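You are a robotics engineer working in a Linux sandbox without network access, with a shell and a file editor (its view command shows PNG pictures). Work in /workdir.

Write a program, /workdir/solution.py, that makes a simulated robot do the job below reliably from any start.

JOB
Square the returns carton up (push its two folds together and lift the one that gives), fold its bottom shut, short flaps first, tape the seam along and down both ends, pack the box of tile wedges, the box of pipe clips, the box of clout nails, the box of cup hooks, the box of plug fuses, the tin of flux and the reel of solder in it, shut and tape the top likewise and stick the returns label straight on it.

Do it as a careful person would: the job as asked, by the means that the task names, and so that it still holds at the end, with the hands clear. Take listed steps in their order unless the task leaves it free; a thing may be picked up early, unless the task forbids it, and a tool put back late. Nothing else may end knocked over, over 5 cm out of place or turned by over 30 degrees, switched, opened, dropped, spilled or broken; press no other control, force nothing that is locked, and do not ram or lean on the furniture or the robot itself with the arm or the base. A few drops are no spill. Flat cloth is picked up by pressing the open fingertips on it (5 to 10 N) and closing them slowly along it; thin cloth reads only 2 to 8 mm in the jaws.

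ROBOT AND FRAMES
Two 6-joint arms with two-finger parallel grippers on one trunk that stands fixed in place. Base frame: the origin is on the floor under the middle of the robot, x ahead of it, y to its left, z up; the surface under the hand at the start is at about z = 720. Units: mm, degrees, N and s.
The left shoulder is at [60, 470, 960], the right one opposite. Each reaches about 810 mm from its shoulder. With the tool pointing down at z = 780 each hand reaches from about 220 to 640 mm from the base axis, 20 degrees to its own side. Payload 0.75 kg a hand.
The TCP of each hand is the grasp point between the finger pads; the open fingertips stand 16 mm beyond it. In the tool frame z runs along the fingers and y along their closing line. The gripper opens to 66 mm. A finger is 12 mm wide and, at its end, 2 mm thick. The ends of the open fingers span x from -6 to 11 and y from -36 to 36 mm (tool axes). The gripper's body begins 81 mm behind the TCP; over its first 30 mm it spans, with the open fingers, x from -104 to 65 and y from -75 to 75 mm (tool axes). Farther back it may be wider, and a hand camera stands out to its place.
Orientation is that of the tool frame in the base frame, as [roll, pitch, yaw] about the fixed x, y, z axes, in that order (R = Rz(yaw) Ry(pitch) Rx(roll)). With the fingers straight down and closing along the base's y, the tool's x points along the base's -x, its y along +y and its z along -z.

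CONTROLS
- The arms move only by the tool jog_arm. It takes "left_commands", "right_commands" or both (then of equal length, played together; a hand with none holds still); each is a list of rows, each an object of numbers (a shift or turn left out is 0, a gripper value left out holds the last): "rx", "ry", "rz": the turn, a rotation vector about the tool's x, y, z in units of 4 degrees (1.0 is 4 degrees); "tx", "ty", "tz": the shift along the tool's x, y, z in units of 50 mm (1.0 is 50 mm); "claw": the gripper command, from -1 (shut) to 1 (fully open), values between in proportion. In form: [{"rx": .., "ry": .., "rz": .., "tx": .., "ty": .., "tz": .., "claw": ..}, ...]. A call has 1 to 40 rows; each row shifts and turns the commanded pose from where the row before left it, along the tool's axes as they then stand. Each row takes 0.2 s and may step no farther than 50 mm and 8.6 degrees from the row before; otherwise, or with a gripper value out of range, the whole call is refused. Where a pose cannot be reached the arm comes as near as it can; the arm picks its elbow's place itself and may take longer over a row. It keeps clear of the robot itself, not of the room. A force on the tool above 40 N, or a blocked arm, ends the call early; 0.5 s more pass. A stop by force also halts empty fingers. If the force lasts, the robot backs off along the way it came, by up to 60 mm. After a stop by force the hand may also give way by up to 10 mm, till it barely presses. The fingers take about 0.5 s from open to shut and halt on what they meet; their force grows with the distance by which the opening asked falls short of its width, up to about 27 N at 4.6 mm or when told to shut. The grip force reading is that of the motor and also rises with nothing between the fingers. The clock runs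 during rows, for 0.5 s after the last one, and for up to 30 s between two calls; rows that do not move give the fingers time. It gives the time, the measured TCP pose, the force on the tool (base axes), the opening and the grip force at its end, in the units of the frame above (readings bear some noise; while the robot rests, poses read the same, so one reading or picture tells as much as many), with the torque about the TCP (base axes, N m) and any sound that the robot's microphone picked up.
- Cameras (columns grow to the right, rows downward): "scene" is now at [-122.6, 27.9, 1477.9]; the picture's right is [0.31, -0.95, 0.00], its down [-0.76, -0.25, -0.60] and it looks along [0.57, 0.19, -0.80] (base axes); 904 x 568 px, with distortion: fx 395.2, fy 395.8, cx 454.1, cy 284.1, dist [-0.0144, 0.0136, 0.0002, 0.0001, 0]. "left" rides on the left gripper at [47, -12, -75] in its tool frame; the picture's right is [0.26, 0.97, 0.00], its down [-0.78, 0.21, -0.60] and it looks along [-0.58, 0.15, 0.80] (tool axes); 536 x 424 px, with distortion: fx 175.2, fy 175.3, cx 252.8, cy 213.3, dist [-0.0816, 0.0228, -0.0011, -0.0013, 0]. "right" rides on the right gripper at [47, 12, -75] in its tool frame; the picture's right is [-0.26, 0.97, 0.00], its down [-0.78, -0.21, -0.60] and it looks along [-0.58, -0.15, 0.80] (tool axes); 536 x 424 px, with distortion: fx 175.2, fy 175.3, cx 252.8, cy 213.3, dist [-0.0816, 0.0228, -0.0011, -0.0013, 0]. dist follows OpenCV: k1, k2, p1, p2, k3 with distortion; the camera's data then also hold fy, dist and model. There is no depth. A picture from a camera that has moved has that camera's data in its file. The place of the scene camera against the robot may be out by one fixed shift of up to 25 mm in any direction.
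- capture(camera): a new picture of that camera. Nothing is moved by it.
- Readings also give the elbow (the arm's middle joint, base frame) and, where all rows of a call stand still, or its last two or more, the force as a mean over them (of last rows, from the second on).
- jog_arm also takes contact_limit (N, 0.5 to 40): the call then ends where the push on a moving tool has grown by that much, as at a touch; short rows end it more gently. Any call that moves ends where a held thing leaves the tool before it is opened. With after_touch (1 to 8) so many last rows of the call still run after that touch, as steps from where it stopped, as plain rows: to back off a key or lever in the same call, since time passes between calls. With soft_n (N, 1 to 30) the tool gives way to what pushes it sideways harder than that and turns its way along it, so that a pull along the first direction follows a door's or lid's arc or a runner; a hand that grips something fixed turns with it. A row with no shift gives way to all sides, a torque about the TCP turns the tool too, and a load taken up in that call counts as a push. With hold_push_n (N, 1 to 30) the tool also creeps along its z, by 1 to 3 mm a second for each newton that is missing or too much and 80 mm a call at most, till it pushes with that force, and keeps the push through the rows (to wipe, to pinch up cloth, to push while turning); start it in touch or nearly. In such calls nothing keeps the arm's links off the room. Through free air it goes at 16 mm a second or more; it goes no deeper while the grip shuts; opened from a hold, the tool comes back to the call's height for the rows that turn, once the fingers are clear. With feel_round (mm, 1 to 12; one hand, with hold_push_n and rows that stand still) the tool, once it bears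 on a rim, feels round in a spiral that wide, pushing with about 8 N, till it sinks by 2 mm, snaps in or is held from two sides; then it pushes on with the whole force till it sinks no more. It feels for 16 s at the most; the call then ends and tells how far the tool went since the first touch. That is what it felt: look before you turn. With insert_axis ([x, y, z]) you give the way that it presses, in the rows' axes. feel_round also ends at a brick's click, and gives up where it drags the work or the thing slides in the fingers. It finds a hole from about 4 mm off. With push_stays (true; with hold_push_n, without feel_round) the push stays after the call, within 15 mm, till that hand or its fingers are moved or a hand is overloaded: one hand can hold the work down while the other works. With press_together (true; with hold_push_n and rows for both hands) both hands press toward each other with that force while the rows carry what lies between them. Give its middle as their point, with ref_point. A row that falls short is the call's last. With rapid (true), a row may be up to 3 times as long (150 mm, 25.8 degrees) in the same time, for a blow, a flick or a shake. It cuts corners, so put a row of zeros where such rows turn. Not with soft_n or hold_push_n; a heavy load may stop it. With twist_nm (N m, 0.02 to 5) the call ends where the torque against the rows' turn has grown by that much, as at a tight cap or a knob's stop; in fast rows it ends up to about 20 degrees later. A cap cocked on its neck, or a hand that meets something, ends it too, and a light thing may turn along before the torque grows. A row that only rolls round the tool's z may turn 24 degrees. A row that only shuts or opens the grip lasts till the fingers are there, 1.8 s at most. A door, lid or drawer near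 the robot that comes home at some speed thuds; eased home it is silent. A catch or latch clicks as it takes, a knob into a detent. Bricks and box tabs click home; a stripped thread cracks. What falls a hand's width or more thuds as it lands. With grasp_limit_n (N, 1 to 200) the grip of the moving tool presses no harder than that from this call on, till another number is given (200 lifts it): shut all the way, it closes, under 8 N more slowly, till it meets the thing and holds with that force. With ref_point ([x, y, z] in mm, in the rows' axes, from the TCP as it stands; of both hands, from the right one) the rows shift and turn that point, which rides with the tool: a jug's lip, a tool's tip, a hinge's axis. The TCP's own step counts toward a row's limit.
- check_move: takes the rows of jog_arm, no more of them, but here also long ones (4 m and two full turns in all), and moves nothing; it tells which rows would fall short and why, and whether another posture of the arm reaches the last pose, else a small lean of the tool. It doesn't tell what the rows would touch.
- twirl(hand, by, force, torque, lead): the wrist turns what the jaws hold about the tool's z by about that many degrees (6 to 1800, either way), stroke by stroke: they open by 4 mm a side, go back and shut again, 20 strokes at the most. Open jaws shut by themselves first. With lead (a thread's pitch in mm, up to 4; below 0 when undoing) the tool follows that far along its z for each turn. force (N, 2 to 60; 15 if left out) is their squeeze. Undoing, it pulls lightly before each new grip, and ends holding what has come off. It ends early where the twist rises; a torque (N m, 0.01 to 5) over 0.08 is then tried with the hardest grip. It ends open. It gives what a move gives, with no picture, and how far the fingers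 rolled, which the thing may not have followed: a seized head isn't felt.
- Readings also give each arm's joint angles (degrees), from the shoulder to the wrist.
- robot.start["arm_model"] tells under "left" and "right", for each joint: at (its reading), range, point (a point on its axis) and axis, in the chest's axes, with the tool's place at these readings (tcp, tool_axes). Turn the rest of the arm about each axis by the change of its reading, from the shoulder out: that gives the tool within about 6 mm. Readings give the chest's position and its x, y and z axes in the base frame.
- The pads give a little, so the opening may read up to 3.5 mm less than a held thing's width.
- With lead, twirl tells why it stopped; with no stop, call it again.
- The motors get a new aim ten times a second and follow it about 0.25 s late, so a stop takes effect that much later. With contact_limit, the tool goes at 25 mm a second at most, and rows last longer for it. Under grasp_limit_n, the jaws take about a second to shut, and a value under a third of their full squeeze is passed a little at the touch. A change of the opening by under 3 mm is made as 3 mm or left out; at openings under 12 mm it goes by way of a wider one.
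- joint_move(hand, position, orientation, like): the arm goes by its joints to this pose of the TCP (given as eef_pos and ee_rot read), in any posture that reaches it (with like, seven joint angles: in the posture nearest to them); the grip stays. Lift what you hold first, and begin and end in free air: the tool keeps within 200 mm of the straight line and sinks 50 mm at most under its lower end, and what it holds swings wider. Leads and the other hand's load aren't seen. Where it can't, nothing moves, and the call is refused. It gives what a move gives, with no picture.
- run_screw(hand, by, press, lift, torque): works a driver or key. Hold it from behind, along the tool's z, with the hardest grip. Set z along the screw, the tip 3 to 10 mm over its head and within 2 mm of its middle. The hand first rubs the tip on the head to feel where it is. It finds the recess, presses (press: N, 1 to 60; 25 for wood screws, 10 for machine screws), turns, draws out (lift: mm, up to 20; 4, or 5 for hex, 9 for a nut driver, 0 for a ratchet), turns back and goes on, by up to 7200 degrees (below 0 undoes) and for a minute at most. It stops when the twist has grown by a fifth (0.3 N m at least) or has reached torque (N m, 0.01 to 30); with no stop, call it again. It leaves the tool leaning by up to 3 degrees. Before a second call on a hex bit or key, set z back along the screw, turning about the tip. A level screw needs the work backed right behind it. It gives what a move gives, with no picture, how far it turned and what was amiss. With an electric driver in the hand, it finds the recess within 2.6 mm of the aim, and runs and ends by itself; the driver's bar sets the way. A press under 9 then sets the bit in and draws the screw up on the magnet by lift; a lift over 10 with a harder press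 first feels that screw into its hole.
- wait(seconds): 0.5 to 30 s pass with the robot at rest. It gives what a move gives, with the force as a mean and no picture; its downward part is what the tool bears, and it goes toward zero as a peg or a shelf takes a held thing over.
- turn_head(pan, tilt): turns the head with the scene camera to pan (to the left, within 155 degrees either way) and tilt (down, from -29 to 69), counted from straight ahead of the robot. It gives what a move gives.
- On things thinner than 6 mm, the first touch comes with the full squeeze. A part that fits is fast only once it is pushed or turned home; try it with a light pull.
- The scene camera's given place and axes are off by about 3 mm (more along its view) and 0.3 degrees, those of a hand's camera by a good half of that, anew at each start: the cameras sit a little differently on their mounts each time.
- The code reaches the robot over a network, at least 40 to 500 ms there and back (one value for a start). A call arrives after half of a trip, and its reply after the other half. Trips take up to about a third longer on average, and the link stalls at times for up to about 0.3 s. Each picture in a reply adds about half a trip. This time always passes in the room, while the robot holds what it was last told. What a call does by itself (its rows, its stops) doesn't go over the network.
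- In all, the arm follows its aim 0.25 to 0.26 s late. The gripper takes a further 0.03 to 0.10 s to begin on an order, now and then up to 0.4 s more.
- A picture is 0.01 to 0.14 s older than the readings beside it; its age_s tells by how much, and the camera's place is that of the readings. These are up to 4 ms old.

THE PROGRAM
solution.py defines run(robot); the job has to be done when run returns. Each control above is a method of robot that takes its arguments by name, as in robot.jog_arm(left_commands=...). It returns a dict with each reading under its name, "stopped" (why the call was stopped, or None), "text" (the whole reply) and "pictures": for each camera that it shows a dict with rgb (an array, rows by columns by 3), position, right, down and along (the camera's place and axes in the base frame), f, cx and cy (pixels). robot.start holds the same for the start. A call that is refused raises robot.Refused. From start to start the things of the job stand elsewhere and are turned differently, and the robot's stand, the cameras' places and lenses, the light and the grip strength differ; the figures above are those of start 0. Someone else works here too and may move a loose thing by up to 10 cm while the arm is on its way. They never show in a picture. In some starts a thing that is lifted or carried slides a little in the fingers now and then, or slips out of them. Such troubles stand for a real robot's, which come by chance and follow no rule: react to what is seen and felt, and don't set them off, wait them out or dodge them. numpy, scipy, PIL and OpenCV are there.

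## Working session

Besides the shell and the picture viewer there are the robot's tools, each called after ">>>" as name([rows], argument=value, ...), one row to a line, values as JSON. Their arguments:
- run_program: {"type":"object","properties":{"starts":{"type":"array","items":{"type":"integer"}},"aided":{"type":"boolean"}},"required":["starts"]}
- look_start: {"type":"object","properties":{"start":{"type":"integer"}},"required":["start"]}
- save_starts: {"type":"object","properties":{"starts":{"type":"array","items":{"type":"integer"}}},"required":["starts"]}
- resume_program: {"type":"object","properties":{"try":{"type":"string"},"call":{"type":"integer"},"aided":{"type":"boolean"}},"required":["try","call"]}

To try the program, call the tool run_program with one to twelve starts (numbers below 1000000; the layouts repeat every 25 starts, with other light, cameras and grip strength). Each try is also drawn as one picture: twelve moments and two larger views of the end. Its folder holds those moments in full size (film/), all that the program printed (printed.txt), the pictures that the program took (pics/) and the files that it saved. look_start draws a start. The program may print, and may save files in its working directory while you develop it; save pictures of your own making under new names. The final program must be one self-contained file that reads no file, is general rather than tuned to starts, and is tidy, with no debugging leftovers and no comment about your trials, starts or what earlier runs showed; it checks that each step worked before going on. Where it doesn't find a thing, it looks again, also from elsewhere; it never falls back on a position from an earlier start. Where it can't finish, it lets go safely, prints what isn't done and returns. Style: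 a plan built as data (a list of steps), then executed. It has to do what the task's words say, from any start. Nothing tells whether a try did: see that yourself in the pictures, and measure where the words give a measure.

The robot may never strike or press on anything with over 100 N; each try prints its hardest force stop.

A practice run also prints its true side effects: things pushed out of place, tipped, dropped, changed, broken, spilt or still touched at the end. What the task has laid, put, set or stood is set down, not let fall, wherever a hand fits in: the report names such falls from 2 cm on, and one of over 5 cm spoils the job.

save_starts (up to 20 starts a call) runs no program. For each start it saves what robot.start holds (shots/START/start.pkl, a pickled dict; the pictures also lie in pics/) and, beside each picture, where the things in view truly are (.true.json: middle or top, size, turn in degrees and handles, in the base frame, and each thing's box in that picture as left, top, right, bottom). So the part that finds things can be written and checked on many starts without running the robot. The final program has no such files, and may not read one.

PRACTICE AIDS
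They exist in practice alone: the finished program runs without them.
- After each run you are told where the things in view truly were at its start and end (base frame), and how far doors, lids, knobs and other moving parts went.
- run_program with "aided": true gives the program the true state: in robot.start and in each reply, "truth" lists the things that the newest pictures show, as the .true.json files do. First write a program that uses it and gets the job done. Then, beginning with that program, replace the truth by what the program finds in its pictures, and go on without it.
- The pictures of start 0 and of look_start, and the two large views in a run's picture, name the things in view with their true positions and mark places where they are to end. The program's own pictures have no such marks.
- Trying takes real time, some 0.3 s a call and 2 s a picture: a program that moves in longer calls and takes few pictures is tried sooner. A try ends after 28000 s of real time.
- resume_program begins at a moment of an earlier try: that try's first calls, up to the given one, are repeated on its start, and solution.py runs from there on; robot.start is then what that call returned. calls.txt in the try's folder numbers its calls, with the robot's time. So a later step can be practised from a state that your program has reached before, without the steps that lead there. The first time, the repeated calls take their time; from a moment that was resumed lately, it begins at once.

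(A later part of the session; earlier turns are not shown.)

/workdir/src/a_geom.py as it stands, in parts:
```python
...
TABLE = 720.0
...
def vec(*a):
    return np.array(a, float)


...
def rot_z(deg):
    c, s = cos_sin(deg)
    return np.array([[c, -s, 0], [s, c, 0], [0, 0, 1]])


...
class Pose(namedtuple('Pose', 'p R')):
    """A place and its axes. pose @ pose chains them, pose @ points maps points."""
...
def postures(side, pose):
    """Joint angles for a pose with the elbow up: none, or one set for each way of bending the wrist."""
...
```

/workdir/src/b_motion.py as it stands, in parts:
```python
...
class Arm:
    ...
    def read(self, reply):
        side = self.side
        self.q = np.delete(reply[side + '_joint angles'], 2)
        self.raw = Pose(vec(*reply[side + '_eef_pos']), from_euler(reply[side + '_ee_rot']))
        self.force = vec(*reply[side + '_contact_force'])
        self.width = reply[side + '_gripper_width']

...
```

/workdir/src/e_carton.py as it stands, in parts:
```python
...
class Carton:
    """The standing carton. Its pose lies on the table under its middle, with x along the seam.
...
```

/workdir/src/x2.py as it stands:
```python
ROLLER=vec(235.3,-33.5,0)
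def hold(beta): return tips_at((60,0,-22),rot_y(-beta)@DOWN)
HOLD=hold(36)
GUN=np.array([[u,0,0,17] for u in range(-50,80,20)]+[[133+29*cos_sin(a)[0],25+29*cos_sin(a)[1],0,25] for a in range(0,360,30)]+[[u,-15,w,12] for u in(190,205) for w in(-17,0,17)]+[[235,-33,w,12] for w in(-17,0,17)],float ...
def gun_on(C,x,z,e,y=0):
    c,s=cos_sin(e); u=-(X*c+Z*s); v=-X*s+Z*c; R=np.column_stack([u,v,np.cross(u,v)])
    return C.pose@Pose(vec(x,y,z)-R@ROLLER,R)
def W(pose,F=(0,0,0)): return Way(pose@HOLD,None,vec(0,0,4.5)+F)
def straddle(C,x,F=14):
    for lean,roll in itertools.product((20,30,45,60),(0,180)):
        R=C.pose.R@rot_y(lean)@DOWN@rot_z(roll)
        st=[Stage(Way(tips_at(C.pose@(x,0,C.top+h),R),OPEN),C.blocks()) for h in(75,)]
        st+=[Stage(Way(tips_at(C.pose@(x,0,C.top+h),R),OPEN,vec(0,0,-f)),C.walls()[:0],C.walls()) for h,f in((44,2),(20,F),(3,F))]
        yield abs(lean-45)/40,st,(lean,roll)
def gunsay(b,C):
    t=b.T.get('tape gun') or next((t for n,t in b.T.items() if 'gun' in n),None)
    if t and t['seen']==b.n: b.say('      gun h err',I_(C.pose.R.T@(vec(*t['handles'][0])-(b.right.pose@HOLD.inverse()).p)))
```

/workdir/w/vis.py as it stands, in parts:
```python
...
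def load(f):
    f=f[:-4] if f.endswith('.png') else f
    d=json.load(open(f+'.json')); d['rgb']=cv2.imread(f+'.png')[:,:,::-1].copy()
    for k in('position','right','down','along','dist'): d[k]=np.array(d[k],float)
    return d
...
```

View /workdir/w/m.jpg

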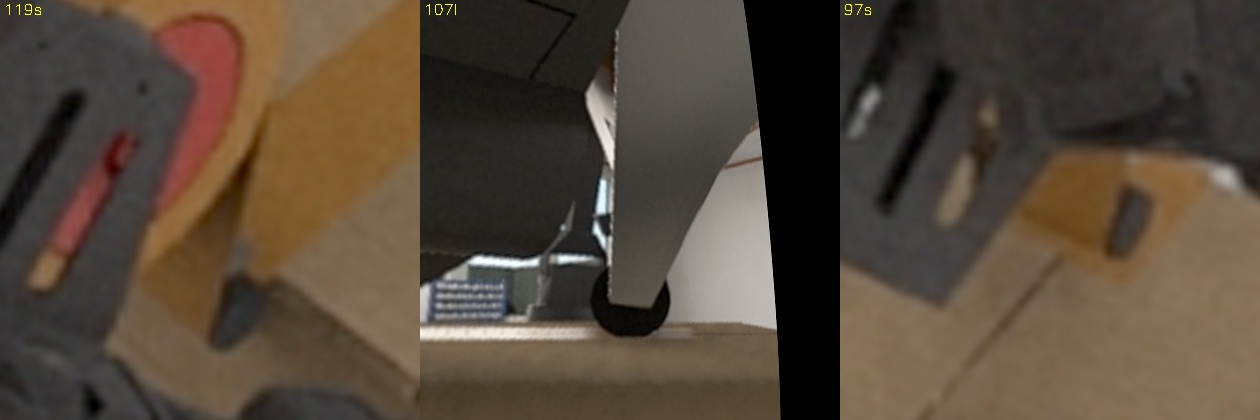

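```bash
cd /workdir
cat > /tmp/t.py <<'E'
exec(open('/workdir/w/lib.py').read()); exec(open('src/x2.py').read())
def q(P):
    o=postures('right',P); return o[0] if o else None
for c in((390,-110),(450,-110),(330,-60),(400,-200)):
  for top in(189,106):
    for seam in(120,135,150,165,180):
        C=Carton(Pose(vec(*c,TABLE),rot_z(seam)),top); best=(99,)
        for x in range(-120,121,10):
            for e in range(0,96,3):
                a=q(gun_on(C,x,top+12,e)@HOLD)
                if a is not None: best=min(best,(round(a[4]),x,e))
        f=lambda a:'None' if a is None else ' '.join('%d'%v for v in a)
        print(c,top,seam,best,'|',f(q(gun_on(C,-136,top-55,90)@HOLD)),'|',f(q(gun_on(C,-136,top,85)@HOLD)),'|',f(q(gun_on(C,136,top,25)@HOLD)),'|',f(q(gun_on(C,136,top-70,25)@HOLD)))
E
python3 /tmp/t.py
```

```text
(390, -110) 189 120 (27, -90, 93) | 25 -4 115 12 15 165 | 30 -7 108 -7 26 -176 | None | None
(390, -110) 189 135 (26, -120, 66) | 21 4 104 46 26 122 | 25 0 98 26 30 140 | 96 41 62 -77 81 -146 | 96 47 66 -78 79 -136
(390, -110) 189 150 (16, -120, 54) | 19 15 90 52 41 109 | 22 9 86 41 42 119 | 101 23 95 -84 70 -133 | 101 30 99 -87 69 -121
(390, -110) 189 165 (1, -120, 42) | 20 26 72 52 56 104 | 22 20 70 46 57 109 | 106 6 121 -93 61 -123 | 106 16 125 -101 63 -108
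(390, -110) 189 180 (1, 10, 42) | 22 40 47 51 72 104 | 23 34 48 48 73 106 | 107 -12 144 -106 51 -117 | 107 1 148 -118 58 -95
(390, -110) 106 120 (11, -100, 93) | 25 3 124 114 3 62 | 30 -2 119 -20 10 -163 | None | None
(390, -110) 106 135 (11, -120, 72) | 21 11 112 78 19 88 | 25 4 109 47 18 118 | 96 48 67 -79 79 -135 | 96 56 66 -80 77 -128
(390, -110) 106 150 (3, -120, 60) | 19 20 98 67 34 89 | 22 13 97 55 33 101 | 101 32 99 -88 69 -120 | 101 41 98 -92 69 -110
(390, -110) 106 165 (1, -20, 57) | 20 31 80 60 49 90 | 22 23 82 55 47 95 | 106 18 125 -102 63 -105 | 106 30 125 -107 66 -93
(390, -110) 106 180 (1, 110, 57) | 22 42 59 55 64 92 | 23 34 63 53 63 93 | 107 5 148 -120 60 -92 | 107 23 148 -127 70 -76
(450, -110) 189 120 (29, -120, 87) | 21 4 104 21 18 154 | 25 1 96 0 27 172 | None | None
(450, -110) 189 135 (25, -120, 63) | 18 14 90 44 31 123 | 21 10 85 28 35 137 | 89 41 64 -78 75 -146 | 89 46 68 -81 73 -137
(450, -110) 189 150 (13, -120, 48) | 17 26 72 48 47 114 | 19 21 69 40 48 121 | 93 21 98 -88 63 -132 | 93 29 101 -93 63 -120
(450, -110) 189 165 (1, -80, 42) | 18 40 47 48 64 112 | 19 35 46 44 65 115 | 95 4 124 -101 53 -121 | 95 14 127 -110 57 -105
(450, -110) 189 180 (1, 70, 42) | None | None | 91 -14 145 -121 40 -110 | 91 0 150 -136 52 -89
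(450, -110) 106 120 (13, -60, 93) | 21 11 112 71 6 103 | 25 6 107 1 11 171 | None | None
(450, -110) 106 135 (12, -120, 66) | 18 20 98 66 23 98 | 21 14 96 44 23 119 | 89 47 68 -81 73 -135 | 89 55 67 -84 72 -128
(450, -110) 106 150 (3, -120, 54) | 17 30 81 59 39 98 | 19 23 81 51 38 105 | 93 30 101 -94 63 -118 | 93 40 101 -98 64 -108
(450, -110) 106 165 (1, 20, 57) | 18 42 59 54 55 99 | 19 35 62 51 54 101 | 95 16 128 -112 58 -102 | 95 29 127 -118 63 -89
(450, -110) 106 180 (7, 120, 54) | None | 21 52 31 49 74 104 | 91 3 150 -137 55 -86 | 91 23 150 -143 70 -73
(330, -60) 189 120 (28, -120, 93) | 40 -9 120 -28 16 -146 | 45 -11 111 -30 30 -148 | None | None
(330, -60) 189 135 (28, -120, 81) | 32 0 111 31 18 142 | 37 -4 104 7 26 164 | 101 63 22 -75 90 -163 | 101 64 33 -75 87 -152
(330, -60) 189 150 (23, -120, 60) | 29 8 98 49 32 116 | 33 4 93 34 35 130 | 107 34 76 -79 76 -140 | 107 40 80 -81 74 -131
(330, -60) 189 165 (11, -120, 48) | 29 19 82 52 47 107 | 31 14 79 44 48 114 | 112 16 106 -87 66 -129 | 112 24 109 -92 66 -116
(330, -60) 189 180 (0, -70, 42) | 30 32 62 51 62 104 | 31 26 61 47 63 108 | 116 0 130 -98 57 -120 | 116 10 134 -107 60 -103
(330, -60) 106 120 (13, -120, 93) | 40 0 129 -105 8 -68 | 45 -5 122 -55 18 -120 | None | None
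(330, -60) 106 135 (12, -120, 84) | 32 6 119 88 9 84 | 37 0 115 17 10 154 | 101 65 33 -75 87 -150 | 101 72 32 -76 86 -144
(330, -60) 106 150 (9, -120, 66) | 29 15 106 73 25 89 | 33 8 104 52 23 109 | 107 41 80 -82 74 -129 | 107 50 79 -84 73 -121
(330, -60) 106 165 (1, -110, 57) | 29 25 91 64 40 90 | 31 17 91 55 38 98 | 112 26 109 -93 66 -114 | 112 37 109 -97 67 -103
(330, -60) 106 180 (1, 50, 60) | 30 35 72 58 55 91 | 31 28 74 54 53 94 | 116 13 134 -108 61 -100 | 116 27 134 -115 66 -86
(400, -200) 189 120 (27, -120, 75) | 9 -8 119 46 23 123 | 14 -12 112 21 28 147 | 88 42 62 -75 88 -144 | 88 47 66 -75 86 -135
(400, -200) 189 135 (20, -120, 60) | 6 2 107 55 37 105 | 10 -3 102 42 38 119 | 96 24 93 -79 78 -133 | 96 31 96 -81 76 -122
(400, -200) 189 150 (8, -120, 45) | 7 12 93 56 50 98 | 9 6 90 49 51 106 | 103 8 118 -86 70 -124 | 103 18 121 -90 70 -111
(400, -200) 189 165 (1, -50, 42) | 9 23 76 54 64 96 | 11 17 75 51 64 99 | 109 -8 140 -93 64 -119 | 109 4 144 -101 66 -100
(400, -200) 189 180 (1, 50, 36) | 12 35 56 53 78 95 | 13 28 57 52 78 97 | 115 -32 159 -96 56 -124 | 115 -11 165 -112 63 -94
(400, -200) 106 120 (11, -120, 78) | 9 0 128 91 16 75 | 14 -7 124 46 13 120 | 88 48 66 -76 85 -134 | 88 56 65 -76 84 -127
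(400, -200) 106 135 (5, -120, 66) | 6 9 115 77 30 80 | 10 1 113 60 28 96 | 96 33 96 -82 76 -120 | 96 42 96 -84 75 -111
(400, -200) 106 150 (1, -60, 60) | 7 19 101 67 43 81 | 9 10 101 60 42 89 | 103 20 121 -91 70 -108 | 103 32 121 -95 71 -96
(400, -200) 106 165 (1, 40, 57) | 9 28 85 61 56 82 | 11 20 87 58 56 86 | 109 7 144 -102 67 -97 | 109 24 143 -108 71 -80
(400, -200) 106 180 (1, 120, 51) | 12 38 67 56 70 84 | 13 30 71 55 69 84 | 115 -6 166 -114 65 -88 | 115 23 165 -122 80 -61
```

```bash
cd /workdir; cat w/lay.py; python3 - <<'P'
import json,pickle
S=pickle.load(open('/workdir/shots/7/start.pkl','rb'))
print([ (j['range']) for j in S['arm_model']['right']['joints']] if 'joints' in S['arm_model']['right'] else S['arm_model']['right'])
P
```

```text
exec(open('/workdir/w/lib.py').read())
import json
def truth(s):
    T={}
    for c in('left','right','scene'):
        for t in json.load(open(f'/workdir/shots/{s}/pics/000_{c}.true.json'))['things']: T[t['name']]=t
    return T
if __name__=='__main__':
  ims=[]; k=0.27
  for s in range(25):
    T=truth(s); im=np.full((int(700*k),int(1250*k),3),255,np.uint8)
    px=lambda P:np.round(np.column_stack([(550-P[:,1])*k,(800-P[:,0])*k])).astype(np.int32)
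    def rect(c,yaw,x0,x1,y0,y1,col): cv2.fillPoly(im,[px(Pose(vec(*c),rot_z(yaw))@[(x0,y0,0),(x1,y0,0),(x1,y1,0),(x0,y1,0)])],col)
    for x in(175,400,600): cv2.polylines(im,[px(np.array([[x,550],[x,-700]]))],0,(220,220,220))
    for y in(200,0,-200,-400): cv2.polylines(im,[px(np.array([[100,y],[800,y]]))],0,(220,220,220) if y else (150,150,150))
    for n,t in T.items():
        if n=='returns carton': rect(t['centre'],t['yaw'],-120,290,-135,135,(90,150,200))
    for n,t in T.items():
        if n.split()[0] in('box','tin','reel'): a,b=t['size'][:2]; rect(t['centre'],t['yaw'],-a/2,a/2,-b/2,b/2,(200,60,0))
        if n=='returns label': rect(t['centre'],t['yaw'],-60,60,-57,80,(60,60,60))
        if 'gun' in n: rect(t['handles'][0],t['yaw'],-60,240,-15,15,(0,0,220)); rect(t['handles'][0],t['yaw'],80,200,-40,79,(0,0,220))
    cv2.putText(im,str(s),(2,14),0,0.5,(0,0,0),1); cv2.rectangle(im,(0,0),(im.shape[1]-1,im.shape[0]-1),0); ims.append(im)
  cv2.imwrite('/workdir/w/m.png',np.vstack([np.hstack(ims[i:i+5]) for i in range(0,25,5)]))
{'at': [51.8, 15.46, 0.0, 75.79, 0.15, 89.69, 51.56], 'range': [[-175.0, 175.0], [-104.0, 70.0], [0.0, 0.0], [2.0, 178.0], [-175.0, 175.0], [-105.0, 126.0], [-175.0, 175.0]], 'point': [[60.0, -470.0, -48.0], [60.0, -470.0, 0.0], [60.0, -470.0, 0.0], [144.9, -362.1, 273.3], [268.6, -204.9, 268.9], [330.4, -126.4, 266.8], [329.1, -127.5, 162.0]], 'axis': [[0.0, 0.0, 1.0], [-0.7859, 0.6184, 0.0], [0.0, 0.0, 0.0], [-0.7859, 0.6184, 0.0], [0.6183, 0.7857, -0.0217], [-0.7858, 0.6185, 0.0026], [-0.0121, -0.0112, -0.9999]], 'slides': [False, False, False, False, False, False, False], 'tcp': [328.1, -128.6, 67.1], 'tool_axes': [[-0.9999, -0.0033, 0.0114], [-0.0034, 0.9999, -0.0111], [-0.0113, -0.0112, -0.9999]]}
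```

```bash
cd /workdir; sed -i 's/    cv2.putText(im,str(s)/    for y in(470,-470): cv2.circle(im,tuple(px(np.array([[60,y]]))[0]),int(590*k),(0,160,0))\n    cv2.putText(im,str(s)/; s/k=0.27/k=0.25/; s/int(1250\*k)/int(1100*k)/; s/(550-P/(500-P/' w/lay.py; python3 w/lay.py
```

```text
(no output)
```

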